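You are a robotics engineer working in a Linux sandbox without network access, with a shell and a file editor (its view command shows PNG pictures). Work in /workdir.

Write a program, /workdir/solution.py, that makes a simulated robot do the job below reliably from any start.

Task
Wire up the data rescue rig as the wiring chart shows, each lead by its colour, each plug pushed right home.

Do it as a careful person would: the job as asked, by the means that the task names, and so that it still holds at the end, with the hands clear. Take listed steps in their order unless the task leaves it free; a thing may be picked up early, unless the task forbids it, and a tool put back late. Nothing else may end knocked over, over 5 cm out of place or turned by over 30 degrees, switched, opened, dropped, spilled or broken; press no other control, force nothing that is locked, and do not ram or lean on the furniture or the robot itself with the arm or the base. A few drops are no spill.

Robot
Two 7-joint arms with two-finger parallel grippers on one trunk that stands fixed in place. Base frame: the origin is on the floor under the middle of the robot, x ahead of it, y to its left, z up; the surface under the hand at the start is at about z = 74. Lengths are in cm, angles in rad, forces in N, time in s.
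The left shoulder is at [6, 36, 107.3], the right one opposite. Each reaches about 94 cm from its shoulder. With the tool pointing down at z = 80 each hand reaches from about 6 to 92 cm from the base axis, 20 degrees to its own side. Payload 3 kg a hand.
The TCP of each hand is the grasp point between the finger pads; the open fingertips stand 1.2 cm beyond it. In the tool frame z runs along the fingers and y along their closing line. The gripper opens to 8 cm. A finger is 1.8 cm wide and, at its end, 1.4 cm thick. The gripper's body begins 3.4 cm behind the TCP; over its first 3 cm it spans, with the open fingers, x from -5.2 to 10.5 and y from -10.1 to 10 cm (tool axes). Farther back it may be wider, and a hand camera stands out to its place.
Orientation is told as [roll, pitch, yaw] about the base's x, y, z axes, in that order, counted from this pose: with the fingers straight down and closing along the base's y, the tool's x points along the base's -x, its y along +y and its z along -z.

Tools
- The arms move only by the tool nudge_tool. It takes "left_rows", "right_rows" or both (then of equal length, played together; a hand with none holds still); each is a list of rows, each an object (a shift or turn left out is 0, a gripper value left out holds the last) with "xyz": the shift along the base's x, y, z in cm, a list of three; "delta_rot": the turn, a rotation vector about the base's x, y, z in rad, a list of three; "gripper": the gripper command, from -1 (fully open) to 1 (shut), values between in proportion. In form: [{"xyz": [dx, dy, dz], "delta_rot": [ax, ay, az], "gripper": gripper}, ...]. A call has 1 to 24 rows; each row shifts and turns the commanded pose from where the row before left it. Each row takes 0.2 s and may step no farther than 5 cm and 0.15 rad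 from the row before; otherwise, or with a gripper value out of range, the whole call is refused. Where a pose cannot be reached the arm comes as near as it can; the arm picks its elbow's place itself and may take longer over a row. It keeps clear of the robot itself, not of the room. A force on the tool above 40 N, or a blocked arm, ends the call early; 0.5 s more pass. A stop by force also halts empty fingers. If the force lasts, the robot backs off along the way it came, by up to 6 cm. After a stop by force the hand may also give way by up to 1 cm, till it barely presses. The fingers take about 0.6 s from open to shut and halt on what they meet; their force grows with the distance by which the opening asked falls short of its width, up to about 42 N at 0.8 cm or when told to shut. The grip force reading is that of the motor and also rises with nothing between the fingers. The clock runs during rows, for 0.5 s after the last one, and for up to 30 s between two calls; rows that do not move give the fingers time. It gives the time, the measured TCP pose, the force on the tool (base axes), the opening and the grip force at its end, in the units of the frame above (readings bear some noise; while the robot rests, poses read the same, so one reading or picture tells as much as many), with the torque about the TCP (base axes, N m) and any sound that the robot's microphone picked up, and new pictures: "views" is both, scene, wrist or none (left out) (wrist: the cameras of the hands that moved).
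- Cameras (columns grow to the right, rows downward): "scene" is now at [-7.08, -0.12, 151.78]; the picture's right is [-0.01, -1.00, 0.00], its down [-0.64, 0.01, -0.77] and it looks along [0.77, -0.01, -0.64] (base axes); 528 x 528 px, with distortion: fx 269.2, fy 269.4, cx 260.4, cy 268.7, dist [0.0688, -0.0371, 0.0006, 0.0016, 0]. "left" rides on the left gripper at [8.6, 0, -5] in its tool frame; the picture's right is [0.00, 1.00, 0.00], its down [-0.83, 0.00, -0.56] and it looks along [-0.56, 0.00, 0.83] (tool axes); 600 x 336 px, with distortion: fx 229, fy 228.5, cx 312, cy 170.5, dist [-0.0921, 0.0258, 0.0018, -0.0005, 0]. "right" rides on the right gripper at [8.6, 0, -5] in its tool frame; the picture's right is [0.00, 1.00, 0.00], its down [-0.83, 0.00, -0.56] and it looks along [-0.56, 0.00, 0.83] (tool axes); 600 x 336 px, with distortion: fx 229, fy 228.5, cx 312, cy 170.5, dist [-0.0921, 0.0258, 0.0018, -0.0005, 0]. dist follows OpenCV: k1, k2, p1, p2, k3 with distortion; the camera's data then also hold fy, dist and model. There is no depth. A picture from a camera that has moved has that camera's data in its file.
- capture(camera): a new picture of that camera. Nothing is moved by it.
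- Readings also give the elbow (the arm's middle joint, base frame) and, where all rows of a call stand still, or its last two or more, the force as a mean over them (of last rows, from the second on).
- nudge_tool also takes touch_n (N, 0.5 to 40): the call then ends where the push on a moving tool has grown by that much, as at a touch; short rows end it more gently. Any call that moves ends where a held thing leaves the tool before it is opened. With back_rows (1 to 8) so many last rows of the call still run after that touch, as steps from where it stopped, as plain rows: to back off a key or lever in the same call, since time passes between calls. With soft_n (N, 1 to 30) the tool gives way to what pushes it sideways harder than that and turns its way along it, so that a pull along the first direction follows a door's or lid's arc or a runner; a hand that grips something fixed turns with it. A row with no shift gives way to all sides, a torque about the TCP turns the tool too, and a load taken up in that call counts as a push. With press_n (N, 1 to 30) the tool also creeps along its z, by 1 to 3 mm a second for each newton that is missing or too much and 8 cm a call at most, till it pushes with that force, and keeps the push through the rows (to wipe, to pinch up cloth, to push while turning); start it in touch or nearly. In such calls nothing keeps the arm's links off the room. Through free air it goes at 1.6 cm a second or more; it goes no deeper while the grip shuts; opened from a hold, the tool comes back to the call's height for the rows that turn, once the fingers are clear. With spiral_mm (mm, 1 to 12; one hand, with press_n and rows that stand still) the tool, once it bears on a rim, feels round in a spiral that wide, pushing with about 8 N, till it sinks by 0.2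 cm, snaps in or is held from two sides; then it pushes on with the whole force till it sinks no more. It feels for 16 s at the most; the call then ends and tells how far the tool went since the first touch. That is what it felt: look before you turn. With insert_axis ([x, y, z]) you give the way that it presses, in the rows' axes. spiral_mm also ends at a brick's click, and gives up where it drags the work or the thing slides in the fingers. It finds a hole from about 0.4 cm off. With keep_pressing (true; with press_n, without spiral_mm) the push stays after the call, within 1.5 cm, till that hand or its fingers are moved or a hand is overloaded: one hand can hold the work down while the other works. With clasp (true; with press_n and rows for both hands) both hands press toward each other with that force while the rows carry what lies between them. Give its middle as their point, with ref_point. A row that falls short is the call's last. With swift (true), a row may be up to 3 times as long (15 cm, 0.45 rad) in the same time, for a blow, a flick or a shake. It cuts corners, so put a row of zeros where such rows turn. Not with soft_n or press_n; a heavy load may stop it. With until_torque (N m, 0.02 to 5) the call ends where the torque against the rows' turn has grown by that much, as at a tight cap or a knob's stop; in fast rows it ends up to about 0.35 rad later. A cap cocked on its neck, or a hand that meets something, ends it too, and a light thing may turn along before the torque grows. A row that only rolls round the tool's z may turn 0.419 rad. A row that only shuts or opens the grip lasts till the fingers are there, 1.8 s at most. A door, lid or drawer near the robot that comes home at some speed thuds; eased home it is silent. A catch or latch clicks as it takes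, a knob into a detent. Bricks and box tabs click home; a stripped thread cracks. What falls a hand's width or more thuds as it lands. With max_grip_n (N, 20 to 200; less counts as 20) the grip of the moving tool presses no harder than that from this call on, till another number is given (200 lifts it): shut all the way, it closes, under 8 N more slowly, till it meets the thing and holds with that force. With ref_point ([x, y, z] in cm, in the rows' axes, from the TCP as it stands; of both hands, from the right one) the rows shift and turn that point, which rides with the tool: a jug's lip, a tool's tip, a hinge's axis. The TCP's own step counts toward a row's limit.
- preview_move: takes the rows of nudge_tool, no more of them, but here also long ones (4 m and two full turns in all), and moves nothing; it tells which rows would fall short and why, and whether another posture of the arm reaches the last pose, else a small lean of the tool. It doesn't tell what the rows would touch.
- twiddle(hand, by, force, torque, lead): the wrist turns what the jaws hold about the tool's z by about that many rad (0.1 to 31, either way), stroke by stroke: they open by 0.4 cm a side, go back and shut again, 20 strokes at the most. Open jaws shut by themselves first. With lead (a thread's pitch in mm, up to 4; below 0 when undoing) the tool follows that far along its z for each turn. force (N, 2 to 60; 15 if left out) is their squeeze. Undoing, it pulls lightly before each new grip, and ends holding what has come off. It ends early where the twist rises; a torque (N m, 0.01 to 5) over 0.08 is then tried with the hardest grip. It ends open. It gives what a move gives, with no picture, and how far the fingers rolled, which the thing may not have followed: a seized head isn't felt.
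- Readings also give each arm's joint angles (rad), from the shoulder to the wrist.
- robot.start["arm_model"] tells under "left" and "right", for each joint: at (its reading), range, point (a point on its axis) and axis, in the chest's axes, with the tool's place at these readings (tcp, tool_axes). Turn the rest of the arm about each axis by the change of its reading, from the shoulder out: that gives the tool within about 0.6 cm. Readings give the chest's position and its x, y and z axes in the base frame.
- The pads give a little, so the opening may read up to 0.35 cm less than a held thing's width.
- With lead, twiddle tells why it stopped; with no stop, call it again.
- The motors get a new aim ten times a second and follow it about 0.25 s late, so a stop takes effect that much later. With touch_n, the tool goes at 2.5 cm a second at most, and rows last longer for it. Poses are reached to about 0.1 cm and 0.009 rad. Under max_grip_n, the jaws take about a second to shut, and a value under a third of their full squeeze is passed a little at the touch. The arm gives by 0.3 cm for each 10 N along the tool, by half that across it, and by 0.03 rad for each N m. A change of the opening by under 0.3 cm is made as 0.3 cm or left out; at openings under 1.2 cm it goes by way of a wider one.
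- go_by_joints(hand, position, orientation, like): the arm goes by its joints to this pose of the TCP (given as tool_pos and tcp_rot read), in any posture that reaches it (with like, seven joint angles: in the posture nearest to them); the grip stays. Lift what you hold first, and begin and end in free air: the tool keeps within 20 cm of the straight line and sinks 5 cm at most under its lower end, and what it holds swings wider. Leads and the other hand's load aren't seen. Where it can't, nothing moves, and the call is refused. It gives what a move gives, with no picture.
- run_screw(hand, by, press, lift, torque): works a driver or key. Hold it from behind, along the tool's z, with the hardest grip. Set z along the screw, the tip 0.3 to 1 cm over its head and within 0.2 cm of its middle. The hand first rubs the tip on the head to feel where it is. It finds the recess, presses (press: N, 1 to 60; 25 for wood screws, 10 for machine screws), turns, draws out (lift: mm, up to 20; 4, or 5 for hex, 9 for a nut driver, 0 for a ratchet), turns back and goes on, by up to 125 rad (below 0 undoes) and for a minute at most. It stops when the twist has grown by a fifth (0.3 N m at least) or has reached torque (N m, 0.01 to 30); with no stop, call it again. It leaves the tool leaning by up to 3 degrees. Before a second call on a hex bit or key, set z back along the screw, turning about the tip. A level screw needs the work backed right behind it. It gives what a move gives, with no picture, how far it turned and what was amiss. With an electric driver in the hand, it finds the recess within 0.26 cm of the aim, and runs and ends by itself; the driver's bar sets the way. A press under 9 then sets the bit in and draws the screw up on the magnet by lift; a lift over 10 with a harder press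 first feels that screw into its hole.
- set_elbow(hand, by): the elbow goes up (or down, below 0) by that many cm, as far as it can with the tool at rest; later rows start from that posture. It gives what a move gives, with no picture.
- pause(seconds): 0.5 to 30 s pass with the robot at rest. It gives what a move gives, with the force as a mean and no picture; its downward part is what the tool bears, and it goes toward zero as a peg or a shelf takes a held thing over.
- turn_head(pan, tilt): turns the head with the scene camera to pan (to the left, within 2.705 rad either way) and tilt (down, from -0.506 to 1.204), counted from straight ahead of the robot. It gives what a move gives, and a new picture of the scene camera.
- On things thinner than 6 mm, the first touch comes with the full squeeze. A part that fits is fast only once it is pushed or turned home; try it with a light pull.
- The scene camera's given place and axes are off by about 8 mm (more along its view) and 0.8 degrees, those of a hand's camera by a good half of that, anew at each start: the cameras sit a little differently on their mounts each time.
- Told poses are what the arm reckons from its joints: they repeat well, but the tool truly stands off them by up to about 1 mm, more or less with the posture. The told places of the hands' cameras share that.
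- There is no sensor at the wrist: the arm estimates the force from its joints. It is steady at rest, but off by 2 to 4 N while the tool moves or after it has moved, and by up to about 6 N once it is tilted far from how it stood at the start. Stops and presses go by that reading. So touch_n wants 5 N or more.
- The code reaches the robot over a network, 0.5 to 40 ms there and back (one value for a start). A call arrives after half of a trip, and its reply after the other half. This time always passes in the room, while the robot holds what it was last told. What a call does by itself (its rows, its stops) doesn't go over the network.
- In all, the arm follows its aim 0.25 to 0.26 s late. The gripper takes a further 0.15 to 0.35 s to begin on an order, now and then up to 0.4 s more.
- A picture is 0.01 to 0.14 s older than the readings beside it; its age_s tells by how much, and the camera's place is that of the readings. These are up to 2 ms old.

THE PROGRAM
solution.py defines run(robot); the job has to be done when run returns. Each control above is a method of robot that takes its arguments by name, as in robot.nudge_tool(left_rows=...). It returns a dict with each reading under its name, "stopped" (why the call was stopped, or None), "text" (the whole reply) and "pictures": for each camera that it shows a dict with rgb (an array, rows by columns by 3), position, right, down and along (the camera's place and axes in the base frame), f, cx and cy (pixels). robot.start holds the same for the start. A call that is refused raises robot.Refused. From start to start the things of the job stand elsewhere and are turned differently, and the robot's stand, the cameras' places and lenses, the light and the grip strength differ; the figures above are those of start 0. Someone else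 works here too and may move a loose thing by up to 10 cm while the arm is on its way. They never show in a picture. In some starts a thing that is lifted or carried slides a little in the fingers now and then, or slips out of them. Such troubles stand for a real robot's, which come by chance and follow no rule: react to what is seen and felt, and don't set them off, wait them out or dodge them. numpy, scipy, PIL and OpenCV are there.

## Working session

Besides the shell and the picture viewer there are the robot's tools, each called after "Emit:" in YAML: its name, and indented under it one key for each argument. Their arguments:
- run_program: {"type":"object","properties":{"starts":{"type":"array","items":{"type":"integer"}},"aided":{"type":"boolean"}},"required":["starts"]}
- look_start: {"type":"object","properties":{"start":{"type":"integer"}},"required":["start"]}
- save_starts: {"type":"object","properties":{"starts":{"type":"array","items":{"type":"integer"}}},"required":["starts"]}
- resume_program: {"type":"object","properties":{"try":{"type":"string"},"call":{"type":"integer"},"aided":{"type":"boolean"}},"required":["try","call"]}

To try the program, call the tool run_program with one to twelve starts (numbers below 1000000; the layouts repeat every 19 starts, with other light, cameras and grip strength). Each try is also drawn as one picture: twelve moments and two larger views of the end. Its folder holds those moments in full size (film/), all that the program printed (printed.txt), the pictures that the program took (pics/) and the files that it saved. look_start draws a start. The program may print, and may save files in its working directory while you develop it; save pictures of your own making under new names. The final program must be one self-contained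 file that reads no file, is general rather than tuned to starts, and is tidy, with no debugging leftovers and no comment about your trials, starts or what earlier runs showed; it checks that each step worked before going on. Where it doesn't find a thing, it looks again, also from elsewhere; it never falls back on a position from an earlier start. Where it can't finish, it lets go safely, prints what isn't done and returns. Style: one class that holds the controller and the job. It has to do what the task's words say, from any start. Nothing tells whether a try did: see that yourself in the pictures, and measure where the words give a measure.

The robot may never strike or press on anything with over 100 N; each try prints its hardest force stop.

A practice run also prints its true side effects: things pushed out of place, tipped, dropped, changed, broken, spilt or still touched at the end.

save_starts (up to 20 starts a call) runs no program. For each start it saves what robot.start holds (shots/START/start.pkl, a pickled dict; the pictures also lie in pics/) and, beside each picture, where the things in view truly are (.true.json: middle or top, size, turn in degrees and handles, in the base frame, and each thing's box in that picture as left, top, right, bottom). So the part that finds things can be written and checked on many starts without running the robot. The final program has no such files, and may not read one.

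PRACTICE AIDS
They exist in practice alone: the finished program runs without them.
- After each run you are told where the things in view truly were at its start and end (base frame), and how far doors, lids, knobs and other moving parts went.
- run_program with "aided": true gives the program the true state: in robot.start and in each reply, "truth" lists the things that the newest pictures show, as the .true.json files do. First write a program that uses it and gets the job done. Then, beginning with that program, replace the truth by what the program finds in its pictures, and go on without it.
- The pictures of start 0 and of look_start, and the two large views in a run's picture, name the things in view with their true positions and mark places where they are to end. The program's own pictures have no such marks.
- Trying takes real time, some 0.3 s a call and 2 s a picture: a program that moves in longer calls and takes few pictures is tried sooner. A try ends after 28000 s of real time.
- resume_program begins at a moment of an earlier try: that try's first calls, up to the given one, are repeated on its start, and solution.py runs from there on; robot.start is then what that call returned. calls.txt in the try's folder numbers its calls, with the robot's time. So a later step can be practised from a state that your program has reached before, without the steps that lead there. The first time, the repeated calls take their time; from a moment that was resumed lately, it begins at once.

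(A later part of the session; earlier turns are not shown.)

Emit:
run_program:
  starts: [78,81,85,89,93,113,76,77,79,80]

```text
start 78: the program ran to its end; ended at 851 s after 548 calls; force stops 0; side effects: none; picture: runs/025_start78/film.png
truly, at the start (base frame, cm): red lead middle [49.1, 25.5, 74.3]; red plug middle [52.3, 47.3, 74.6], turned -9.0 degrees; red plug middle [45.8, 3.7, 74.6], turned 171.0 degrees; yellow lead middle [51.0, 7.3, 74.3]; yellow plug middle [52.7, 32.7, 74.6], turned -4.0 degrees; yellow plug middle [49.5, -18.2, 74.6], turned 176.0 degrees; blue lead middle [58.0, 8.0, 74.2]; blue plug middle [57.7, 30.0, 74.5], turned 1.0 degrees; blue plug middle [58.4, -14.0, 74.5], turned -179.0 degrees; green lead middle [55.0, -4.8, 74.3]; green plug middle [56.3, 17.4, 74.6], turned -3.0 degrees; green plug middle [53.8, -26.9, 74.6], turned 177.0 degrees; cleaning pen middle [59.9, 59.7, 80.3], turned -90.0 degrees; screen cleaner middle [53.3, 59.7, 79.6], turned -90.0 degrees; lithium cell middle [61.7, -44.7, 75.3], turned 90.0 degrees; lithium cell middle [66.9, -44.7, 75.3], turned -90.0 degrees
truly, at the end (base frame, cm): red lead middle [51.2, 31.6, 75.6]; red plug middle [62.2, 40.3, 77.2], turned -90.0 degrees; red plug middle [62.2, 22.7, 77.2], turned -90.0 degrees; yellow lead middle [50.3, 19.4, 75.1]; yellow plug middle [62.2, 32.7, 77.2], turned -90.0 degrees; yellow plug middle [62.2, 7.2, 77.2], turned -90.0 degrees; blue lead middle [51.3, 8.4, 75.7]; blue plug middle [62.2, 16.3, 77.2], turned -90.0 degrees; blue plug middle [62.2, 2.4, 77.2], turned -90.0 degrees; green lead middle [50.9, -13.0, 75.5]; green plug middle [62.4, -7.2, 77.2], turned -90.0 degrees; green plug middle [62.4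, -16.1, 77.2], turned -90.0 degrees; soft brush middle [50.0, 66.3, 79.9], turned -90.0 degrees; screen cleaner middle [53.3, 59.7, 79.6], turned -90.0 degrees; swab tube middle [56.6, 66.3, 79.7], turned -90.0 degrees; cleaning pen middle [59.9, 59.7, 80.3], turned -90.0 degrees
Trying again: the blue plug has turned in the fingers
Trying again: the blue plug has slipped
Trying again: the left hand did not get down to its place
Trying again: the left hand did not get down to its place
Trying again: the left hand did not get down to its place
Trying again: the left hand did not get down to its place
All eight plugs are home.
 0:g-r. 1:g-y. 2:g-y. 3:c-r 4:g-r. 5:r-b 6:d-bx! 7:c-g 8:d-g. 9:c-g 10:g-g. 11:g-b! 12:g-b. 13:c-b! 14:c-b! 15:c-b! 16:r-b! 17:r-b 18:g-b. p0.06 p0.03 p0.03 p0.04 p0.01 p0.03 p0.02 p0.05

start 81: the program ran to its end; ended at 586 s after 402 calls; force stops 0; side effects: none; picture: runs/025_start81/film.png
truly, at the start (base frame, cm): red lead middle [45.3, 10.4, 74.3]; red plug middle [47.3, 32.4, 74.6], turned -5.0 degrees; red plug middle [43.2, -11.5, 74.6], turned 175.0 degrees; yellow lead middle [59.1, 8.7, 74.3]; yellow plug middle [58.3, 34.2, 74.6], turned 2.0 degrees; yellow plug middle [59.9, -16.8, 74.6], turned -178.0 degrees; blue lead middle [56.6, -6.6, 74.2]; blue plug middle [53.1, 15.1, 74.5], turned 9.0 degrees; blue plug middle [60.3, -28.3, 74.5], turned -171.0 degrees; green lead middle [54.0, -17.7, 74.3]; green plug middle [57.3, 4.2, 74.7], turned -9.0 degrees; green plug middle [50.8, -39.7, 74.6], turned 172.0 degrees; lithium cell middle [56.5, -59.7, 75.3], turned -90.0 degrees; lithium cell middle [61.7, -59.7, 75.3], turned 90.0 degrees; cleaning pen middle [59.9, 44.7, 80.3], turned -90.0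 degrees; lithium cell middle [66.9, -59.7, 75.3], turned -90.0 degrees
truly, at the end (base frame, cm): red lead middle [51.2, 17.0, 75.6]; red plug middle [62.2, 25.3, 77.2], turned -90.0 degrees; red plug middle [62.2, 7.7, 77.2], turned -90.0 degrees; yellow lead middle [50.3, 5.3, 75.2]; yellow plug middle [62.2, 17.7, 77.2], turned -90.0 degrees; yellow plug middle [62.2, -7.8, 77.2], turned -90.0 degrees; blue lead middle [51.0, -5.4, 75.6]; blue plug middle [62.2, 1.3, 77.2], turned -90.0 degrees; blue plug middle [62.2, -12.6, 77.2], turned -90.0 degrees; green lead middle [50.8, -27.7, 75.6]; green plug middle [62.4, -22.2, 77.2], turned -90.0 degrees; green plug middle [62.4, -31.1, 77.2], turned -90.0 degrees; soft brush middle [50.0, 51.3, 79.9], turned -90.0 degrees; swab tube middle [56.6, 51.3, 79.7], turned -90.0 degrees; screen cleaner middle [53.3, 44.7, 79.6], turned -90.0 degrees; lithium cell middle [56.5, -59.7, 75.3], turned -90.0 degrees
All eight plugs are home.
 0:g-g. 1:r-g 2:g-g. 3:d-b. 4:g-y. 5:d-r. 6:g-r. 7:c-y 8:g-y. 9:g-b. p0.01 p0.01 p0.05 p0.01 p0.00 p0.08 p-0.02 p0.01

start 85: the program ran to its end; ended at 691 s after 452 calls; force stops 0; side effects: none; picture: runs/025_start85/film.png
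truly, at the start (base frame, cm): red lead middle [50.9, 6.2, 74.5]; red plug middle [57.8, 27.1, 74.6], turned -15.0 degrees; red plug middle [46.3, -15.1, 74.6], turned 180.0 degrees; yellow lead middle [45.3, -1.9, 74.3]; yellow plug middle [46.5, 23.6, 74.6], turned -3.0 degrees; yellow plug middle [44.1, -27.4, 74.6], turned 177.0 degrees; blue lead middle [47.2, -14.4, 74.3]; blue plug middle [37.6, 2.7, 72.3], turned 66.0 degrees; blue plug middle [47.0, -35.5, 74.5], turned 167.0 degrees; green lead middle [58.8, -16.5, 74.3]; green plug middle [60.6, 5.7, 74.6], turned -5.0 degrees; green plug middle [57.0, -38.6, 74.6], turned 175.0 degrees; cleaning pen middle [59.9, 39.7, 80.3], turned -90.0 degrees; wiring chart middle [86.7, -10.7, 87.3], turned -86.0 degrees; screen cleaner middle [53.3, 39.7, 79.6], turned -90.0 degrees; lithium cell middle [56.5, -64.7, 75.3], turned -90.0 degrees
truly, at the end (base frame, cm): red lead middle [56.4, 10.0, 76.0]; red plug middle [62.2, 20.3, 77.2], turned -90.0 degrees; red plug middle [62.2, 2.7, 77.2], turned -90.0 degrees; yellow lead middle [50.3, 0.1, 75.4]; yellow plug middle [62.2, 12.7, 77.2], turned -90.0 degrees; yellow plug middle [62.2, -12.8, 77.2], turned -90.0 degrees; blue lead middle [51.1, -11.6, 75.5]; blue plug middle [62.2, -3.7, 77.2], turned -90.0 degrees; blue plug middle [62.2, -17.6, 77.2], turned -90.0 degrees; green lead middle [50.9, -33.3, 75.5]; green plug middle [62.4, -27.2, 77.2], turned -90.0 degrees; green plug middle [62.4, -36.1, 77.2], turned -90.0 degrees; soft brush middle [50.0, 46.3, 79.9], turned -90.0 degrees; swab tube middle [56.6, 46.3, 79.7], turned -90.0 degrees; screen cleaner middle [53.3, 39.7, 79.6], turned -90.0 degrees; lithium cell middle [56.5, -64.7, 75.3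], turned -90.0 degrees
Trying again: the green plug stood on its edge
Trying again: the green plug stood on its edge
All eight plugs are home.
 0:c-b 1:g-r. 2:g-y. 3:g-r. 4:g-y. 5:g-b. 6:c-b 7:g-b. 8:r-g 9:d-g. 10:g-g! 11:g-g! 12:c-g 13:g-g. p-0.00 p0.01 p-0.01 p-0.07 p0.05 p0.09 p0.03 p0.05

start 89: the program ran to its end; ended at 726 s after 473 calls; force stops 0; side effects: none; picture: runs/025_start89/film.png
truly, at the start (base frame, cm): red lead middle [56.2, -1.9, 74.3]; red plug middle [61.2, 19.6, 74.6], turned -12.0 degrees; red plug middle [51.7, -23.4, 74.6], turned 168.0 degrees; yellow lead middle [65.3, 2.9, 74.3]; yellow plug middle [66.3, 28.4, 74.6], turned -2.0 degrees; yellow plug middle [64.5, -22.6, 74.6], turned 178.0 degrees; blue lead middle [55.8, -24.3, 74.2]; blue plug middle [57.5, -2.4, 74.5], turned -6.0 degrees; blue plug middle [54.6, -46.2, 74.5], turned 177.0 degrees; green lead middle [61.6, -13.3, 74.3]; green plug middle [61.0, 8.9, 74.6], turned 2.0 degrees; green plug middle [62.2, -35.5, 74.6], turned -178.0 degrees; cleaning pen middle [64.9, 39.7, 80.3], turned -90.0 degrees; screen cleaner middle [58.3, 39.7, 79.6], turned -90.0 degrees; swab tube middle [61.6, 46.3, 79.7], turned -90.0 degrees; soft brush middle [55.0, 46.3, 79.9], turned -90.0 degrees
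truly, at the end (base frame, cm): red lead middle [59.5, 6.9, 75.7]; red plug middle [67.2, 20.3, 77.2], turned -90.0 degrees; red plug middle [67.2, 2.7, 77.2], turned -90.0 degrees; yellow lead middle [59.0, -5.4, 75.7]; yellow plug middle [67.2, 12.7, 77.2], turned -90.0 degrees; yellow plug middle [67.2, -12.8, 77.2], turned -20.0 degrees; blue lead middle [60.1, -16.2, 75.8]; blue plug middle [67.2, -3.7, 77.2], turned -90.0 degrees; blue plug middle [67.2, -17.6, 77.2], turned -90.0 degrees; green lead middle [57.8, -27.3, 75.4]; green plug middle [67.4, -27.2, 77.2], turned -90.0 degrees; green plug middle [67.4, -36.1, 77.2], turned -90.0 degrees; soft brush middle [55.0, 46.3, 79.9], turned -90.0 degrees; swab tube middle [61.6, 46.3, 79.7], turned -90.0 degrees; screen cleaner middle [58.3, 39.7, 79.6], turned -90.0 degrees; lithium cell middle [61.5, -64.7, 75.3], turned -90.0 degrees
Trying again: the right hand did not get down to its place
Trying again: the right hand did not get down to its place
All eight plugs are home.
 0:r-g 1:g-g. 2:r-r 3:g-r. 4:r-g 5:c-g! 6:c-g! 7:g-r. 8:g-b. 9:g-b. 10:r-y 11:r-y 12:d-y. 13:r-y 14:g-y. 15:g-g. p-0.06 p0.04 p-0.03 p0.14 p0.02 p0.01 p0.03 p0.04

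start 93: the program ran to its end; ended at 1092 s after 707 calls; force stops 1, the hardest at 40 N; side effects: none; picture: runs/025_start93/film.png
truly, at the start (base frame, cm): red lead middle [46.0, 13.0, 74.3]; red plug middle [46.4, 35.0, 74.6], turned -1.0 degrees; red plug middle [45.6, -9.0, 74.6], turned 179.0 degrees; yellow lead middle [55.7, 15.2, 74.3]; yellow plug middle [61.2, 40.2, 74.6], turned -12.0 degrees; yellow plug middle [50.3, -9.7, 74.6], turned 168.0 degrees; blue lead middle [49.9, -2.0, 74.2]; blue plug middle [54.3, 19.6, 74.5], turned -11.0 degrees; blue plug middle [45.6, -23.6, 74.5], turned 168.0 degrees; green lead middle [60.8, -5.7, 74.3]; green plug middle [61.1, 16.5, 74.6], turned -1.0 degrees; green plug middle [60.4, -27.9, 74.6], turned 179.0 degrees; cleaning pen middle [59.9, 49.7, 80.3], turned -90.0 degrees; wiring chart middle [88.8, 5.5, 87.3], turned -87.0 degrees; screen cleaner middle [53.3, 49.7, 79.6], turned -90.0 degrees; swab tube middle [56.6, 56.3, 79.7], turned -90.0 degrees
truly, at the end (base frame, cm): red lead middle [51.2, 22.1, 75.5]; red plug middle [62.2, 30.3, 77.2], turned -90.0 degrees; red plug middle [62.2, 12.7, 77.2], turned -90.0 degrees; yellow lead middle [52.7, 10.3, 75.5]; yellow plug middle [62.2, 22.7, 77.2], turned -90.0 degrees; yellow plug middle [62.2, -2.8, 77.2], turned -90.0 degrees; blue lead middle [50.9, -0.9, 76.0]; blue plug middle [62.2, 6.3, 77.2], turned 90.0 degrees; blue plug middle [62.2, -7.6, 77.2], turned -90.0 degrees; green lead middle [50.8, -22.0, 75.7]; green plug middle [62.4, -17.2, 77.2], turned -90.0 degrees; green plug middle [62.4, -26.1, 77.2], turned -90.0 degrees; soft brush middle [50.0, 56.3, 79.9], turned -90.0 degrees; screen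 cleaner middle [53.3, 49.7, 79.6], turned -90.0 degrees; swab tube middle [56.6, 56.3, 79.7], turned -90.0 degrees; cleaning pen middle [59.9, 49.7, 80.3], turned -90.0 degrees
Trying again: stopped in row 2 (right hand): the force on the tool passed its limit at 40 N (the readings are from after the stop); the commanded pose is now the measured one
Trying again: the green lead is not in the fingers
Trying again: the left hand fell short
Trying again: the green lead is not in the fingers
Trying again: the right hand did not get down to its place
Trying again: the green lead is not in the fingers
Trying again: the green lead is not in the fingers
Trying again: stopped in row 4 (right hand): the force on the tool changed by as much as was asked; the commanded pose now lies on the row's line, as far along as the tool got
Trying again: the green lead is not in the fingers
Trying again: stopped in row 4 (right hand): the force on the tool changed by as much as was asked; the commanded pose now lies on the row's line, as far along as the tool got
Trying again: the green lead is not in the fingers
Trying again: the green lead is not in the fingers
Trying again: the green lead is not in the fingers
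Trying again: the green lead is not in the fingers
Trying again: the left hand fell short
All eight plugs are home.
 0:g-y. 1:g-y. 2:g-r. 3:g-r. 4:d-b. 5:c-b 6:c-b 7:c-b 8:c-b 9:c-b 10:c-b 11:c-b 12:r-g 13:d-g! 14:g-b. 15:c-g 16:g-g. 17:c-g!! 18:c-g! 19:c-g! 20:c-g! 21:c-g! 22:c-g! 23:c-g! 24:c-g! 25:c-g! 26:c-g! 27:c-g! 28:c-g!! 29:c-g 30:g-g. p0.02 p0.01 p-0.01 p0.02 p0.01 p0.08 p0.04 p-0.02

start 113: the program ran to its end; ended at 797 s after 509 calls; force stops 1, the hardest at 40 N; side effects: none; picture: runs/025_start113/film.png
truly, at the start (base frame, cm): red lead middle [54.3, 17.1, 74.3]; red plug middle [55.8, 38.3, 74.6], turned 8.0 degrees; red plug middle [42.8, 1.0, 74.6], turned 118.0 degrees; yellow lead middle [60.8, 8.6, 74.3]; yellow plug middle [61.0, 34.1, 74.6], turned 1.0 degrees; yellow plug middle [62.0, -16.9, 74.6], turned -172.0 degrees; blue lead middle [49.2, 4.2, 74.2]; blue plug middle [54.9, 25.5, 74.5], turned -15.0 degrees; blue plug middle [43.7, -17.1, 74.5], turned 165.0 degrees; green lead middle [58.5, -5.8, 74.3]; green plug middle [54.3, 15.9, 74.7], turned 11.0 degrees; green plug middle [61.0, -27.9, 74.6], turned -179.0 degrees; cleaning pen middle [59.9, 54.7, 80.3], turned -90.0 degrees; screen cleaner middle [53.3, 54.7, 79.6], turned -90.0 degrees; lithium cell middle [61.7, -49.7, 75.3], turned 90.0 degrees; lithium cell middle [66.9, -49.7, 75.3], turned -90.0 degrees
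truly, at the end (base frame, cm): red lead middle [53.4, 22.9, 75.5]; red plug middle [62.2, 35.3, 77.2], turned -90.0 degrees; red plug middle [62.2, 17.7, 77.2], turned -90.0 degrees; yellow lead middle [51.9, 16.2, 75.4]; yellow plug middle [62.2, 27.7, 77.2], turned -90.0 degrees; yellow plug middle [62.2, 2.2, 77.2], turned -90.0 degrees; blue lead middle [52.0, 7.5, 75.6]; blue plug middle [62.2, 11.3, 77.2], turned -90.0 degrees; blue plug middle [62.2, -2.6, 77.2], turned -90.0 degrees; green lead middle [51.1, -18.7, 75.6]; green plug middle [62.4, -12.2, 77.2], turned -90.0 degrees; green plug middle [62.4, -21.1, 77.2], turned -90.0 degrees; soft brush middle [50.0, 61.3, 79.9], turned -90.0 degrees; screen cleaner middle [53.3, 54.7, 79.6], turned -90.0 degrees; swab tube middle [56.6, 61.3, 79.7], turned -90.0 degrees; cleaning pen middle [59.9, 54.7, 80.3], turned -90.0 degrees
Trying again: stopped in row 3 (right hand): the force on the tool passed its limit at 40 N (the readings are from after the stop); the commanded pose is now the measured one
Trying again: the green lead is not in the fingers
Trying again: the yellow plug is no longer where it was
Trying again: the yellow plug is no longer where it was
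All eight plugs are home.
 0:g-b. 1:r-b 2:g-b. 3:r-g! 4:r-g 5:d-g. 6:c-g! 7:r-y 8:d-r. 9:g-r. 10:c-y 11:d-y. 12:c-y 13:g-y! 14:g-y! 15:c-g 16:g-g. 17:g-y. p0.05 p0.01 p0.06 p0.09 p-0.03 p0.01 p-0.00 p0.04

start 76: the program ran to its end; ended at 617 s after 416 calls; force stops 0; side effects: none; picture: runs/025_start76/film.png
truly, at the start (base frame, cm): red lead middle [58.4, 14.6, 74.3]; red plug middle [57.6, 36.6, 74.6], turned 2.0 degrees; red plug middle [59.1, -7.4, 74.6], turned -178.0 degrees; yellow lead middle [47.4, 7.7, 74.3]; yellow plug middle [46.6, 33.2, 74.6], turned 2.0 degrees; yellow plug middle [48.3, -17.8, 74.6], turned -178.0 degrees; blue lead middle [53.2, -3.2, 74.2]; blue plug middle [53.5, 18.8, 74.5], turned -1.0 degrees; blue plug middle [53.0, -25.2, 74.5], turned 179.0 degrees; green lead middle [55.4, -16.5, 74.3]; green plug middle [55.1, 5.7, 74.6], turned 1.0 degrees; green plug middle [55.8, -38.7, 74.6], turned -179.0 degrees; cleaning pen middle [59.9, 49.7, 80.3], turned -90.0 degrees; screen cleaner middle [53.3, 49.7, 79.6], turned -90.0 degrees; swab tube middle [56.6, 56.3, 79.7], turned -90.0 degrees; air blower middle [63.2, 56.3, 80.5], turned -90.0 degrees
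truly, at the end (base frame, cm): red lead middle [51.2, 22.3, 75.5]; red plug middle [62.2, 30.3, 77.2], turned -90.0 degrees; red plug middle [62.2, 12.7, 77.2], turned -90.0 degrees; yellow lead middle [50.2, 9.9, 75.5]; yellow plug middle [62.2, 22.7, 77.2], turned -90.0 degrees; yellow plug middle [62.2, -2.8, 77.1], turned -90.0 degrees; blue lead middle [51.3, 1.0, 75.6]; blue plug middle [62.2, 6.3, 77.2], turned -90.0 degrees; blue plug middle [62.2, -7.6, 77.2], turned -90.0 degrees; green lead middle [50.9, -23.1, 75.5]; green plug middle [62.4, -17.2, 77.2], turned -90.0 degrees; green plug middle [62.4, -26.1, 77.2], turned -90.0 degrees; soft brush middle [50.0, 56.3, 79.9], turned -90.0 degrees; screen cleaner middle [53.3, 49.7, 79.6], turned -90.0 degrees; swab tube middle [56.6, 56.3, 79.7], turned -90.0 degrees; cleaning pen middle [59.9, 49.7, 80.3], turned -90.0 degrees
All eight plugs are home.
 0:g-y. 1:g-y. 2:d-g. 3:c-g 4:g-g. 5:r-b 6:d-b. 7:g-b. 8:r-r 9:d-r. 10:g-r. p-0.03 p0.08 p0.00 p0.05 p-0.02 p-0.03 p-0.03 p0.04

start 77: the program ran to its end; ended at 1229 s after 766 calls; force stops 0; side effects: none; picture: runs/025_start77/film.png
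truly, at the start (base frame, cm): red lead middle [58.9, 4.9, 74.3]; red plug middle [59.6, 26.4, 74.6], turned -11.0 degrees; red plug middle [59.7, -16.6, 74.6], turned 171.0 degrees; yellow lead middle [53.4, 10.0, 74.3]; yellow plug middle [56.4, 35.3, 74.6], turned -7.0 degrees; yellow plug middle [50.5, -15.4, 74.6], turned 173.0 degrees; blue lead middle [65.4, 5.6, 74.2]; blue plug middle [65.4, 27.6, 74.5], turned 0.0 degrees; blue plug middle [65.4, -16.4, 74.5], turned 180.0 degrees; green lead middle [55.2, -7.1, 74.4]; green plug middle [61.4, 13.2, 74.7], turned -38.0 degrees; green plug middle [54.8, -29.0, 74.6], turned 172.0 degrees; lithium cell middle [61.5, -54.7, 75.3], turned -90.0 degrees; lithium cell middle [66.7, -54.7, 75.3], turned 90.0 degrees; lithium cell middle [71.9, -54.7, 75.3], turned -90.0 degrees; screen cleaner middle [58.3, 49.7, 79.6], turned -90.0 degrees
truly, at the end (base frame, cm): red lead middle [56.2, 22.1, 75.4]; red plug middle [67.2, 30.3, 77.2], turned -90.0 degrees; red plug middle [67.2, 12.7, 77.1], turned -90.0 degrees; yellow lead middle [55.3, 9.9, 75.4]; yellow plug middle [67.2, 22.7, 77.2], turned -90.0 degrees; yellow plug middle [67.2, -2.8, 77.2], turned -90.0 degrees; blue lead middle [58.3, -5.3, 76.6]; blue plug middle [67.2, 6.3, 77.2], turned 90.0 degrees; blue plug middle [67.2, -7.5, 77.2], turned -90.0 degrees; green lead middle [57.1, -18.0, 75.5]; green plug middle [67.4, -17.1, 77.2], turned -90.0 degrees; green plug middle [67.4, -26.1, 77.2], turned -90.0 degrees; soft brush middle [55.0, 56.3, 79.9], turned -90.0 degrees; screen cleaner middle [58.3, 49.7, 79.6], turned -90.0 degrees; swab tube middle [61.6, 56.3, 79.7], turned -90.0 degrees; cleaning pen middle [64.9, 49.7, 80.3], turned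 -90.0 degrees
All eight plugs are home.
 0:g-g. 1:r-g 2:g-g. 3:g-y. 4:g-y. 5:c-r 6:d-r. 7:g-r. 8:r-b 9:d-b. 10:c-b 11:c-b 12:c-b 13:c-b 14:c-b 15:c-b 16:c-b 17:c-b 18:c-b 19:c-b A-0.02 20:c-b 21:c-b 22:c-b 23:c-b 24:c-b 25:c-b 26:c-b 27:c-b 28:c-b 29:c-b 30:c-b 31:c-b 32:c-b 33:r-b 34:g-b. p0.03 p0.06 p0.05 p0.01 p0.05 p0.02 p0.04 p0.05

start 79: the program ran to its end; ended at 678 s after 443 calls; force stops 0; side effects: none; picture: runs/025_start79/film.png
truly, at the start (base frame, cm): red lead middle [57.0, 14.0, 74.7]; red plug middle [56.9, 35.4, 74.6], turned -7.0 degrees; red plug middle [51.2, -5.5, 74.8], turned 140.0 degrees; yellow lead middle [46.4, -6.5, 74.3]; yellow plug middle [47.1, 19.0, 74.6], turned -2.0 degrees; yellow plug middle [45.7, -32.0, 74.6], turned 178.0 degrees; blue lead middle [50.9, 4.2, 74.2]; blue plug middle [52.5, 25.1, 74.5], turned -27.0 degrees; blue plug middle [52.8, -17.6, 74.5], turned 177.0 degrees; green lead middle [58.4, -4.0, 74.3]; green plug middle [58.3, 18.2, 74.6], turned 0.0 degrees; green plug middle [58.5, -26.2, 74.6], turned -180.0 degrees; cleaning pen middle [59.9, 49.7, 80.3], turned -90.0 degrees; lithium cell middle [61.7, -54.7, 75.3], turned 90.0 degrees; lithium cell middle [56.5, -54.7, 75.3], turned -90.0 degrees; lithium cell middle [66.9, -54.7, 75.3], turned -90.0 degrees
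truly, at the end (base frame, cm): red lead middle [51.2, 22.4, 75.5]; red plug middle [62.2, 30.3, 77.2], turned -90.0 degrees; red plug middle [62.2, 12.7, 77.2], turned -90.0 degrees; yellow lead middle [50.6, 9.8, 75.2]; yellow plug middle [62.2, 22.7, 77.2], turned -90.0 degrees; yellow plug middle [62.2, -2.8, 77.1], turned -90.0 degrees; blue lead middle [52.3, 2.3, 75.6]; blue plug middle [62.2, 6.3, 77.2], turned -90.0 degrees; blue plug middle [62.2, -7.6, 77.2], turned -90.0 degrees; green lead middle [51.1, -23.6, 75.6]; green plug middle [62.4, -17.2, 77.2], turned -90.0 degrees; green plug middle [62.4, -26.1, 77.2], turned -90.0 degrees; soft brush middle [50.0, 56.3, 79.9], turned -90.0 degrees; screen cleaner middle [53.3, 49.7, 79.6], turned -90.0 degrees; swab tube middle [56.6, 56.3, 79.7], turned -90.0 degrees; cleaning pen middle [59.9, 49.7, 80.3], turned -90.0 degrees
All eight plugs are home.
 0:d-b. 1:g-y. 2:g-y. 3:r-g 4:d-g. 5:c-g 6:g-g. 7:g-b. 8:r-r 9:d-r. 10:c-r 11:c-r 12:g-r. p-0.03 p0.04 p0.09 p0.02 p0.04 p0.04 p0.06 p-0.02

start 80: the program ran to its end; ended at 1899 s after 1143 calls; force stops 0; side effects: none; picture: runs/025_start80/film.png
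truly, at the start (base frame, cm): red lead middle [49.8, 4.1, 74.4]; red plug middle [55.5, 25.3, 74.6], turned -15.0 degrees; red plug middle [43.4, -16.8, 74.6], turned 163.0 degrees; yellow lead middle [50.3, 7.0, 74.3]; yellow plug middle [49.4, 32.5, 74.6], turned 2.0 degrees; yellow plug middle [51.4, -18.5, 74.6], turned -178.0 degrees; blue lead middle [60.8, -10.3, 74.2]; blue plug middle [60.6, 11.7, 74.5], turned 1.0 degrees; blue plug middle [61.1, -32.3, 74.5], turned -179.0 degrees; green lead middle [54.1, -7.0, 74.3]; green plug middle [55.2, 15.2, 74.6], turned -3.0 degrees; green plug middle [53.1, -29.2, 74.6], turned 177.0 degrees; screen cleaner middle [53.3, 54.7, 79.6], turned -90.0 degrees; cleaning pen middle [59.9, 54.7, 80.3], turned -90.0 degrees; lithium cell middle [66.9, -49.7, 75.3], turned -90.0 degrees; lithium cell middle [61.7, -49.7, 75.3], turned 90.0 degrees
truly, at the end (base frame, cm): red lead middle [54.6, 22.5, 75.8]; red plug middle [62.2, 35.3, 77.2], turned 90.0 degrees; red plug middle [62.2, 17.7, 77.2], turned -90.0 degrees; yellow lead middle [50.5, 13.7, 75.2]; yellow plug middle [62.2, 27.7, 77.2], turned -90.0 degrees; yellow plug middle [62.2, 2.2, 77.2], turned -90.0 degrees; blue lead middle [49.0, -3.0, 75.2]; blue plug middle [51.9, 10.2, 74.9], turned -25.0 degrees; blue plug middle [62.2, -2.6, 77.2], turned -90.0 degrees; green lead middle [50.9, -18.4, 75.6]; green plug middle [62.4, -12.2, 77.2], turned -90.0 degrees; green plug middle [62.4, -21.1, 77.2], turned -90.0 degrees; soft brush middle [50.0, 61.3, 79.9], turned -90.0 degrees; screen cleaner middle [53.3, 54.7, 79.6], turned -90.0 degrees; swab tube middle [56.6, 61.3, 79.7], turned -90.0 degrees; cleaning pen middle [59.9, 54.7, 80.3], turned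 -90.0 degrees
Trying again: the right hand did not get down to its place
Trying again: the blue plug is not squarely in the fingers
Trying again: the blue plug is not squarely in the fingers
Trying again: the blue plug is not squarely in the fingers
Trying again: the blue plug is not squarely in the fingers
Trying again: the blue plug is not squarely in the fingers
Trying again: the blue plug is not squarely in the fingers
Trying again: the blue plug is not squarely in the fingers
Trying again: the blue plug is not squarely in the fingers
Trying again: the blue plug is not squarely in the fingers
Trying again: the blue plug is not squarely in the fingers
Trying again: the blue plug is not squarely in the fingers
Trying again: the blue plug is not squarely in the fingers
Trying again: the blue plug is not squarely in the fingers
Trying again: the blue plug is not squarely in the fingers
Not done: blue into dock DATA
 0:g-r. 1:d-y. 2:c-r 3:g-y. 4:g-r. 5:B-b 6:g-b. 7:c-g 8:d-g. 9:g-g! 10:r-b 11:c-b 12:g-b! 13:g-b! 14:g-g. 15:c-b 16:g-b! 17:g-b! 18:c-b 19:g-b! 20:g-b! 21:B-b 22:c-b 23:B-b 24:c-b 25:c-b 26:c-b 27:c-b 28:B-b 29:c-b 30:c-b 31:g-b! 32:g-b! 33:g-b! 34:c-b 35:c-b 36:g-b! 37:B-b 38:g-b! 39:c-b 40:c-b 41:c-b 42:r-b 43:r-b 44:c-b 45:c-b 46:c-b 47:c-b 48:c-b 49:c-b 50:c-b 51:c-b 52:B-b 53:c-b 54:c-b 55:g-b! 56:c-b 57:g-b! 58:c-b 59:g-b! 60:c-b 61:c-b 62:c-b 63:c-b 64:c-b 65:B-b 66:B-b 67:c-b 68:c-b 69:c-b
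```

```bash
cd /workdir && cat cyc.py seg.sh t24.py t26.py mkres.py; grep -n -E "CYCLE|PLAN|TROUBLE|grip |flatten|fit pic" runs/025_start80/log.txt | sed -n '60,150p' | cut -c1-220
```

```text
import sys,pickle,cv2,numpy as np
from rep import *
def load(run):
    d=pickle.load(open(f'runs/{run}/dev.pkl','rb')); w=S.RigWirer(R(start=start(0))); w.rig=d['rig']; w.mount=d['mount']; w.mat=d['mat']; return w,d
def setc(w,c):
    w.labels=cv2.imdecode(c['labels'],0); w.plugs=c['plugs']; w.seated=c['seated']; w.setbacks=c['setbacks']; w.shifts=c.get('shifts',[])
if __name__=='__main__':
    run=sys.argv[1]; w,d=load(run); a=int(sys.argv[2]) if len(sys.argv)>2 else 0; b=int(sys.argv[3]) if len(sys.argv)>3 else 99
    ims=[];lab=[]
    for i,c in list(enumerate(d['cycles']))[a:b]:
        setc(w,c); ims.append(drawplan(w,drawmap(w),c['plan'])[40:]); p=c['plan']; lab.append(f'{i} '+(f'{p.deed} {p.plug.colour}' if p else ''))
    montage(ims,'v/cyc.png',cols=3,scale=0.55,labels=lab)
# seg.sh run cycle [cols]
awk -v c="$2" '/^CYCLE/{p=($2==c)} p' runs/$1/log.txt | grep -v "^  plugs" | cut -c1-${3:-200}
from cyc import *
run=sys.argv[1]; w,d=load(run); F=pics(run); ims=[]
for n in map(int,sys.argv[2:]):
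    f=[f for f in d['fits'] if f[0]==n][0]; v=view(w,F[n])
    ims.append(outline(w,v,f[1],f[2],half=4.5,size=380))
montage(ims,'v/a.png',cols=4,scale=1,labels=sys.argv[2:])
from cyc import *
run=sys.argv[1]; F=pics(run); ims=[cv2.imread(F[int(n)]) for n in sys.argv[2:]]
montage(ims,'v/a.png',cols=3,scale=0.85,labels=[n+' '+os.path.basename(F[int(n)]) for n in sys.argv[2:]])
# mkres.py RUN CYCLE [ncycles] : solution.py that takes up the state of that cycle
import sys,pickle
run,c=sys.argv[1],int(sys.argv[2]); n=int(sys.argv[3]) if len(sys.argv)>3 else 99
d=pickle.load(open(f'runs/{run}/dev.pkl','rb')); cy=d['cycles'][c]
extra=f'''
def _cal(s):
    s.rig=np.array({d['rig'].tolist()}); s.mount={{k:np.array(v) for k,v in { {k:v.tolist() for k,v in d['mount'].items()} }.items()}}
    s.mat={{k:np.array(v,np.float32) for k,v in { {k:v.tolist() for k,v in d['mat'].items()} }.items()}}
    s.seated={{k:Record(colour=v,first=None,pushes=0,pressed=False,loose=False) for k,v in { {k:v.colour for k,v in cy['seated'].items()} }.items()}}
    return True
Dev.calibrate=_cal
_st=Dev.step
Dev.step=lambda s: s.cyc<{n} and _st(s)
'''
open('solution.py','w').write(open('final.py').read()+open('src/dev.py').read()+extra)
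import re
t=[float(l.split()[3]) for l in open(f'runs/{run}/log.txt') if l.startswith(f'CYCLE {c} ')][0]
print([l.strip() for l in open(f'runs/{run}/calls.txt') if t-8<float(l.split()[1])<t+0.1])
237:  PLAN rake blue [-3.32  6.95  0.5   0.    0.   52.3 ] cost 5.2 {'hand': 'left', 'pose': array([ -2.11,   4.02,   1.46,   0.  , -16.  ,   0.  ]), 'end': array([-12.52,   4.02,   1.4 ,   0.  , -10.  ,   0.  ])}
245:CYCLE 11 t 463.9 pic 67 cpu 0.5 seats r-0.03/0.14 y-0.02/0.10 y-0.01/0.10 r0.02/0.13 b-0.05/0.11 g-0.06/0.09
247:  PLAN carry blue [-7.17  7.73  0.5   0.    0.   24.29] cost 5.5 {'hand': 'right', 'pose': array([-11.51,   5.7 ,   1.31,   0.  ,  -4.  ,  45.29]), 'opening': np.float64(2.0530694955377387), 'width': 0.4, 'path': arr
252:     grip right 0.3 24.9  
254:     grip right 1.8 0.0  
256:CYCLE 12 t 487.1 pic 71 cpu 0.0 seats r-0.11/0.14 y-0.05/0.09 y0.02/0.09 r0.05/0.12 b-0.09/0.10 g-0.08/0.10
258:  PLAN grasp blue [-9.99  4.28  0.5   0.    0.   38.68] cost 0.0 {'socket': 'dock DATA', 'hand': 'left', 'gap': 0.15, 'draw': None, 'covered': np.False_}
261:   fit pic 75 blue guess [-9.99  4.28  0.5   0.    0.   38.68] -> [-9.95  4.44  0.5   0.    0.   38.38] 0.15
265:     grip left 1.83 25.1  
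266:     grip left 2.73 0.0  
267:  TROUBLE the blue plug is not squarely in the fingers
269:CYCLE 13 t 506.9 pic 76 cpu 0.0 seats r-0.04/0.14 y-0.03/0.09 y0.02/0.09 r0.03/0.11 b-0.06/0.10 g-0.09/0.09
271:  PLAN grasp blue [-10.03   4.26   0.5    0.     0.    38.68] cost 3.0 {'socket': 'dock DATA', 'hand': 'left', 'gap': 0.15, 'draw': None, 'covered': np.False_}
274:   fit pic 80 blue guess [-10.03   4.26   0.5    0.     0.    38.68] -> [-9.97  4.41  0.5   0.    0.   37.96] 0.15
278:     grip left 1.83 25.5  
279:     grip left 2.73 0.1  
280:  TROUBLE the blue plug is not squarely in the fingers
282:CYCLE 14 t 528.6 pic 81 cpu 0.4 seats r-0.03/0.15 y-0.02/0.10 y0.01/0.09 r0.01/0.12 b-0.07/0.10 g-0.08/0.09
284:  PLAN grasp green [-17.49 -13.97   0.65   0.     0.    71.42] cost 4.5 {'socket': 'cloner LAN', 'hand': 'right', 'gap': 0.15, 'draw': None, 'covered': True}
287:   fit pic 85 green guess [-17.49 -13.97   0.65   0.     0.    71.42] -> [-17.33 -13.75   0.65   0.     0.    70.68] 0.08
291:     grip right 1.44 24.7  
294:   fit pic 86 green guess [ -6.66 -17.19   3.16  -0.17  -0.    -0.21] -> [ -6.66 -17.31   3.16  -0.17  -0.    -0.21] 0.07
295:   fit pic 86 green guess [ -6.66 -17.19   3.16  -0.17  -0.    -0.21] -> [ -6.66 -17.32   3.15  -0.17  -0.28  -0.21] 0.07
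313:     grip right 2.52 0.1  
315:CYCLE 15 t 577.3 pic 87 cpu 0.5 seats r-0.07/0.14 y-0.06/0.10 y0.02/0.09 r0.04/0.14 b-0.09/0.09 g-0.06/0.10 g-0.11/0.06
317:  PLAN carry blue [-9.82  4.1   0.5   0.    0.   37.29] cost 5.3 {'hand': 'right', 'pose': array([-12.66,   1.6 ,   1.31,   0.  ,  -4.  ,  42.04]), 'opening': 1.5, 'width': 0.4, 'path': array([-14.52,   1.44,   1.61,
322:     grip right 0.27 25.3  
324:     grip right 1.77 0.1  
326:CYCLE 16 t 601.3 pic 91 cpu 0.0 seats r-0.05/0.14 y-0.06/0.10 y0.04/0.10 r0.03/0.13 b-0.09/0.09 g-0.07/0.09 g-0.12/0.06
328:  PLAN grasp blue [-13.17   4.98   0.5    0.     0.    67.94] cost 0.7 {'socket': 'dock DATA', 'hand': 'left', 'gap': 0.15, 'draw': None, 'covered': np.False_}
331:   fit pic 95 blue guess [-13.17   4.98   0.5    0.     0.    67.94] -> [-13.1    5.18   0.5    0.     0.    68.68] 0.2
335:     grip left 1.77 24.7  
336:     grip left 2.76 0.1  
337:  TROUBLE the blue plug is not squarely in the fingers
339:CYCLE 17 t 623.1 pic 96 cpu 0.0 seats r-0.07/0.15 y-0.04/0.09 y0.04/0.11 r0.05/0.13 b-0.08/0.10 g-0.07/0.09 g-0.11/0.07
341:  PLAN grasp blue [-13.32   5.07   0.5    0.     0.    65.23] cost 3.6 {'socket': 'dock DATA', 'hand': 'left', 'gap': 0.15, 'draw': None, 'covered': np.False_}
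344:   fit pic 100 blue guess [-13.32   5.07   0.5    0.     0.    65.23] -> [-13.26   5.31   0.5    0.     0.    65.14] 0.17
348:     grip left 1.86 24.7  
349:     grip left 2.76 0.0  
350:  TROUBLE the blue plug is not squarely in the fingers
352:CYCLE 18 t 644.5 pic 101 cpu 0.4 seats r-0.06/0.14 y-0.05/0.10 y0.03/0.10 r0.05/0.13 b-0.08/0.10 g-0.06/0.10 g-0.13/0.07
354:  PLAN carry blue [-13.32   5.08   0.5    0.     0.    65.37] cost 6.4 {'hand': 'right', 'pose': array([-14.9 ,   1.62,   1.31,   0.  ,  -4.  ,  65.37]), 'opening': 1.5, 'width': 0.4, 'path': array([-16.11,   3.3 ,  
359:     grip right 0.3 25.0  
361:     grip right 1.8 0.1  
363:CYCLE 19 t 668.6 pic 105 cpu 0.0 seats r-0.08/0.14 y-0.04/0.09 y0.06/0.10 r0.06/0.13 b-0.08/0.11 g-0.09/0.09 g-0.10/0.06
365:  PLAN grasp blue [-15.29   7.15   0.5    0.     0.    80.16] cost 1.7 {'socket': 'dock DATA', 'hand': 'left', 'gap': 0.42, 'draw': None, 'covered': np.False_}
368:   fit pic 109 blue guess [-15.29   7.15   0.5    0.     0.    80.16] -> [-15.24   7.32   0.5    0.     0.    79.59] 0.15
372:     grip left 1.83 25.3  
373:     grip left 2.73 0.1  
374:  TROUBLE the blue plug is not squarely in the fingers
376:CYCLE 20 t 689.6 pic 110 cpu 0.0 seats r-0.09/0.15 y-0.05/0.09 y0.01/0.09 r0.01/0.14 b-0.09/0.11 g-0.10/0.10 g-0.11/0.07
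378:  PLAN grasp blue [-15.28   7.17   0.5    0.     0.    79.66] cost 4.7 {'socket': 'dock DATA', 'hand': 'left', 'gap': 0.42, 'draw': None, 'covered': np.False_}
381:   fit pic 114 blue guess [-15.28   7.17   0.5    0.     0.    79.66] -> [-15.23   7.35   0.5    0.     0.    78.87] 0.15
385:     grip left 1.83 24.6  
386:     grip left 2.73 0.1  
387:  TROUBLE the blue plug is not squarely in the fingers
391:CYCLE 21 t 718.3 pic 115 cpu 0.3 seats r-0.09/0.14 y-0.02/0.09 y-0.00/0.09 r0.04/0.12 b-0.06/0.10 g-0.05/0.09 g-0.07/0.06
393:  PLAN carry blue [-15.26   7.19   0.5    0.     0.    78.82] cost 7.4 {'hand': 'right', 'pose': array([-15.33,   6.85,   1.68,   0.  ,  -4.  ,  78.82]), 'opening': 2.7, 'width': 1.7, 'path': array([-13.53,   3.85,  
398:     grip right 1.83 24.8  
400:     grip right 3.15 0.0  
402:CYCLE 22 t 742.0 pic 119 cpu 0.4 seats r-0.10/0.13 y-0.03/0.10 y0.01/0.09 r0.06/0.12 b-0.06/0.11 g-0.06/0.09 g-0.08/0.06
404:  PLAN carry blue [-12.82   4.37   0.5    0.     0.    64.9 ] cost 8.0 {'hand': 'right', 'pose': array([-14.43,   0.93,   1.31,   0.  ,  -4.  ,  64.9 ]), 'opening': 1.5, 'width': 0.4, 'path': array([-16.06,   1.58,  
409:     grip right 0.3 24.9  
411:     grip right 1.77 0.0  
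413:CYCLE 23 t 767.2 pic 123 cpu 0.4 seats r-0.08/0.14 y-0.07/0.09 y-0.00/0.10 r0.04/0.12 b-0.10/0.11 g-0.07/0.10 g-0.12/0.06
415:  PLAN carry blue [-15.1    5.65   0.5    0.     0.    76.74] cost 8.9 {'hand': 'right', 'pose': array([-15.18,   5.31,   1.41,   0.  ,  -4.  ,  76.74]), 'opening': 2.7, 'width': 1.7, 'path': array([-12.46,   3.31,  
420:     grip right 1.86 25.0  
422:     grip right 3.15 0.1  
424:CYCLE 24 t 791.4 pic 127 cpu 0.4 seats r-0.06/0.15 y-0.02/0.10 y-0.01/0.10 r0.03/0.11 b-0.06/0.10 g-0.08/0.09 g-0.08/0.06
426:  PLAN carry blue [-11.71   3.79   0.5    0.     0.    60.74] cost 9.8 {'hand': 'right', 'pose': array([-13.39,   0.39,   1.31,   0.  ,  -4.  ,  81.47]), 'opening': np.float64(2.0530694955377387), 'width': 0.4, 'path
431:     grip right 0.3 24.9  
433:     grip right 1.8 0.1  
435:CYCLE 25 t 816.2 pic 131 cpu 0.5 seats r-0.07/0.13 y-0.08/0.10 y-0.03/0.09 r-0.01/0.13 b-0.11/0.11 g-0.11/0.09 g-0.13/0.06
437:  PLAN carry blue [-14.02   4.97   0.5    0.     0.    74.05] cost 10.5 {'hand': 'right', 'pose': array([-15.07,   1.32,   1.31,   0.  ,  -4.  ,  72.31]), 'opening': 1.5, 'width': 0.4, 'path': array([-15.95,   4.18, 
442:     grip right 0.3 24.9  
444:     grip right 1.8 0.1  
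446:CYCLE 26 t 840.6 pic 135 cpu 0.4 seats r-0.08/0.15 y-0.06/0.09 y0.01/0.09 r0.05/0.14 b-0.09/0.10 g-0.10/0.09 g-0.13/0.06
448:  PLAN carry blue [-15.23   8.08   0.5    0.     0.    83.82] cost 10.8 {'hand': 'right', 'pose': array([-15.64,   4.3 ,   1.31,   0.  ,  -4.  ,  83.82]), 'opening': 1.5, 'width': 0.4, 'path': array([-13.87,   1.29, 
453:     grip right 0.3 24.8  
455:     grip right 1.8 0.1  
457:CYCLE 27 t 867.0 pic 139 cpu 0.4 seats r-0.05/0.14 y-0.03/0.09 y-0.01/0.10 r0.01/0.12 b-0.07/0.11 g-0.06/0.10 g-0.10/0.06
459:  PLAN carry blue [-12.62   5.58   0.5    0.     0.    69.44] cost 12.0 {'hand': 'right', 'pose': array([-13.95,   2.03,   1.31,   0.  ,  -4.  ,  69.44]), 'opening': 1.5, 'width': 0.4, 'path': array([-16.1 ,   1.8 , 
464:     grip right 0.3 24.7  
466:     grip right 1.77 0.1  
468:CYCLE 28 t 891.6 pic 143 cpu 0.4 seats r-0.06/0.15 y-0.04/0.10 y0.02/0.10 r0.05/0.14 b-0.06/0.09 g-0.05/0.10 g-0.08/0.06
470:  PLAN carry blue [-15.01   5.78   0.5    0.     0.    74.33] cost 12.8 {'hand': 'right', 'pose': array([-15.1 ,   5.44,   1.41,   0.  ,  -4.  ,  74.33]), 'opening': 2.7, 'width': 1.7, 'path': array([-12.47,   3.43, 
475:     grip right 1.86 25.3  
477:     grip right 3.06 0.0  
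479:CYCLE 29 t 915.5 pic 147 cpu 0.4 seats r-0.05/0.15 y-0.08/0.10 y0.00/0.10 r0.02/0.13 b-0.10/0.10 g-0.06/0.09 g-0.14/0.06
481:  PLAN carry blue [-11.79   4.01   0.5    0.     0.    60.75] cost 13.8 {'hand': 'right', 'pose': array([-13.65,   0.69,   1.31,   0.  ,  -4.  ,  85.75]), 'opening': np.float64(2.0530694955377387), 'width': 0.4, 'pat
486:     grip right 0.3 24.9  
```

```bash
cd /workdir && python3 t24.py 025_start80 75 95 109 114 && python3 cyc.py 025_start80 10 22
```

```text
(no output)
```

View /workdir/v/a.png

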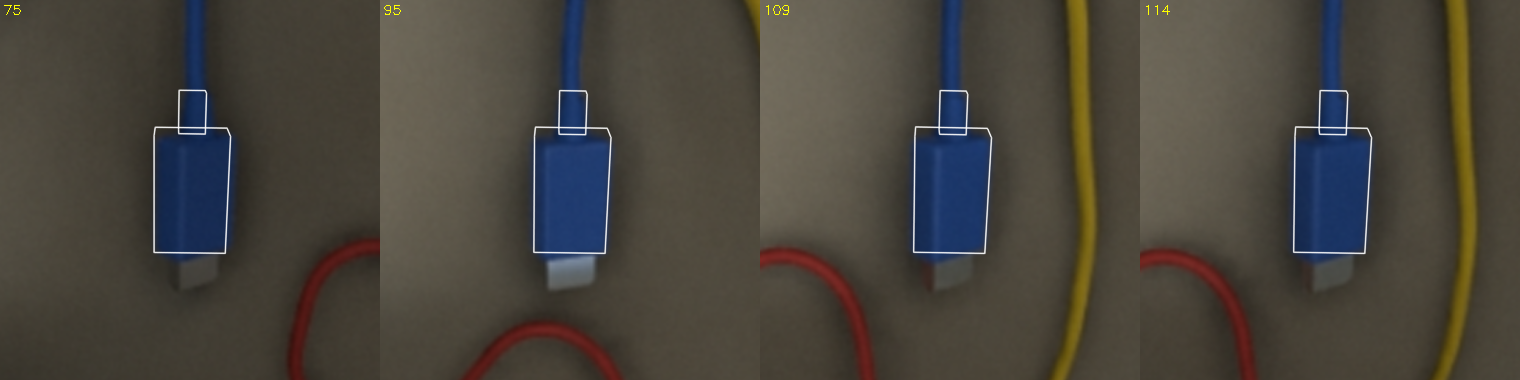

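View /workdir/v/cyc.png

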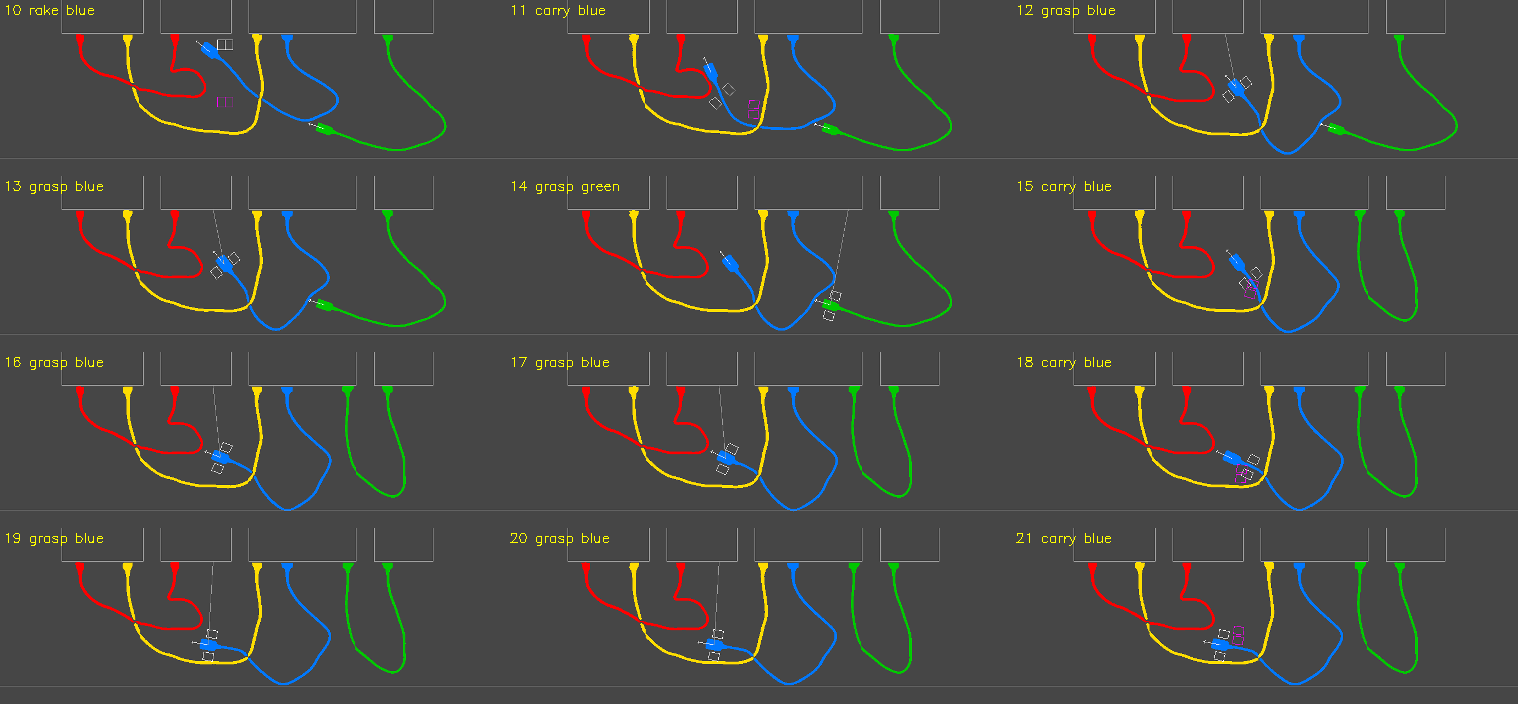

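```bash
cd /workdir && python3 cyc.py 025_start77 8 23 && cp v/cyc.png v/c77.png && python3 cyc.py 025_start93 4 22 && cp v/cyc.png v/c93.png
```

```text
(no output)
```

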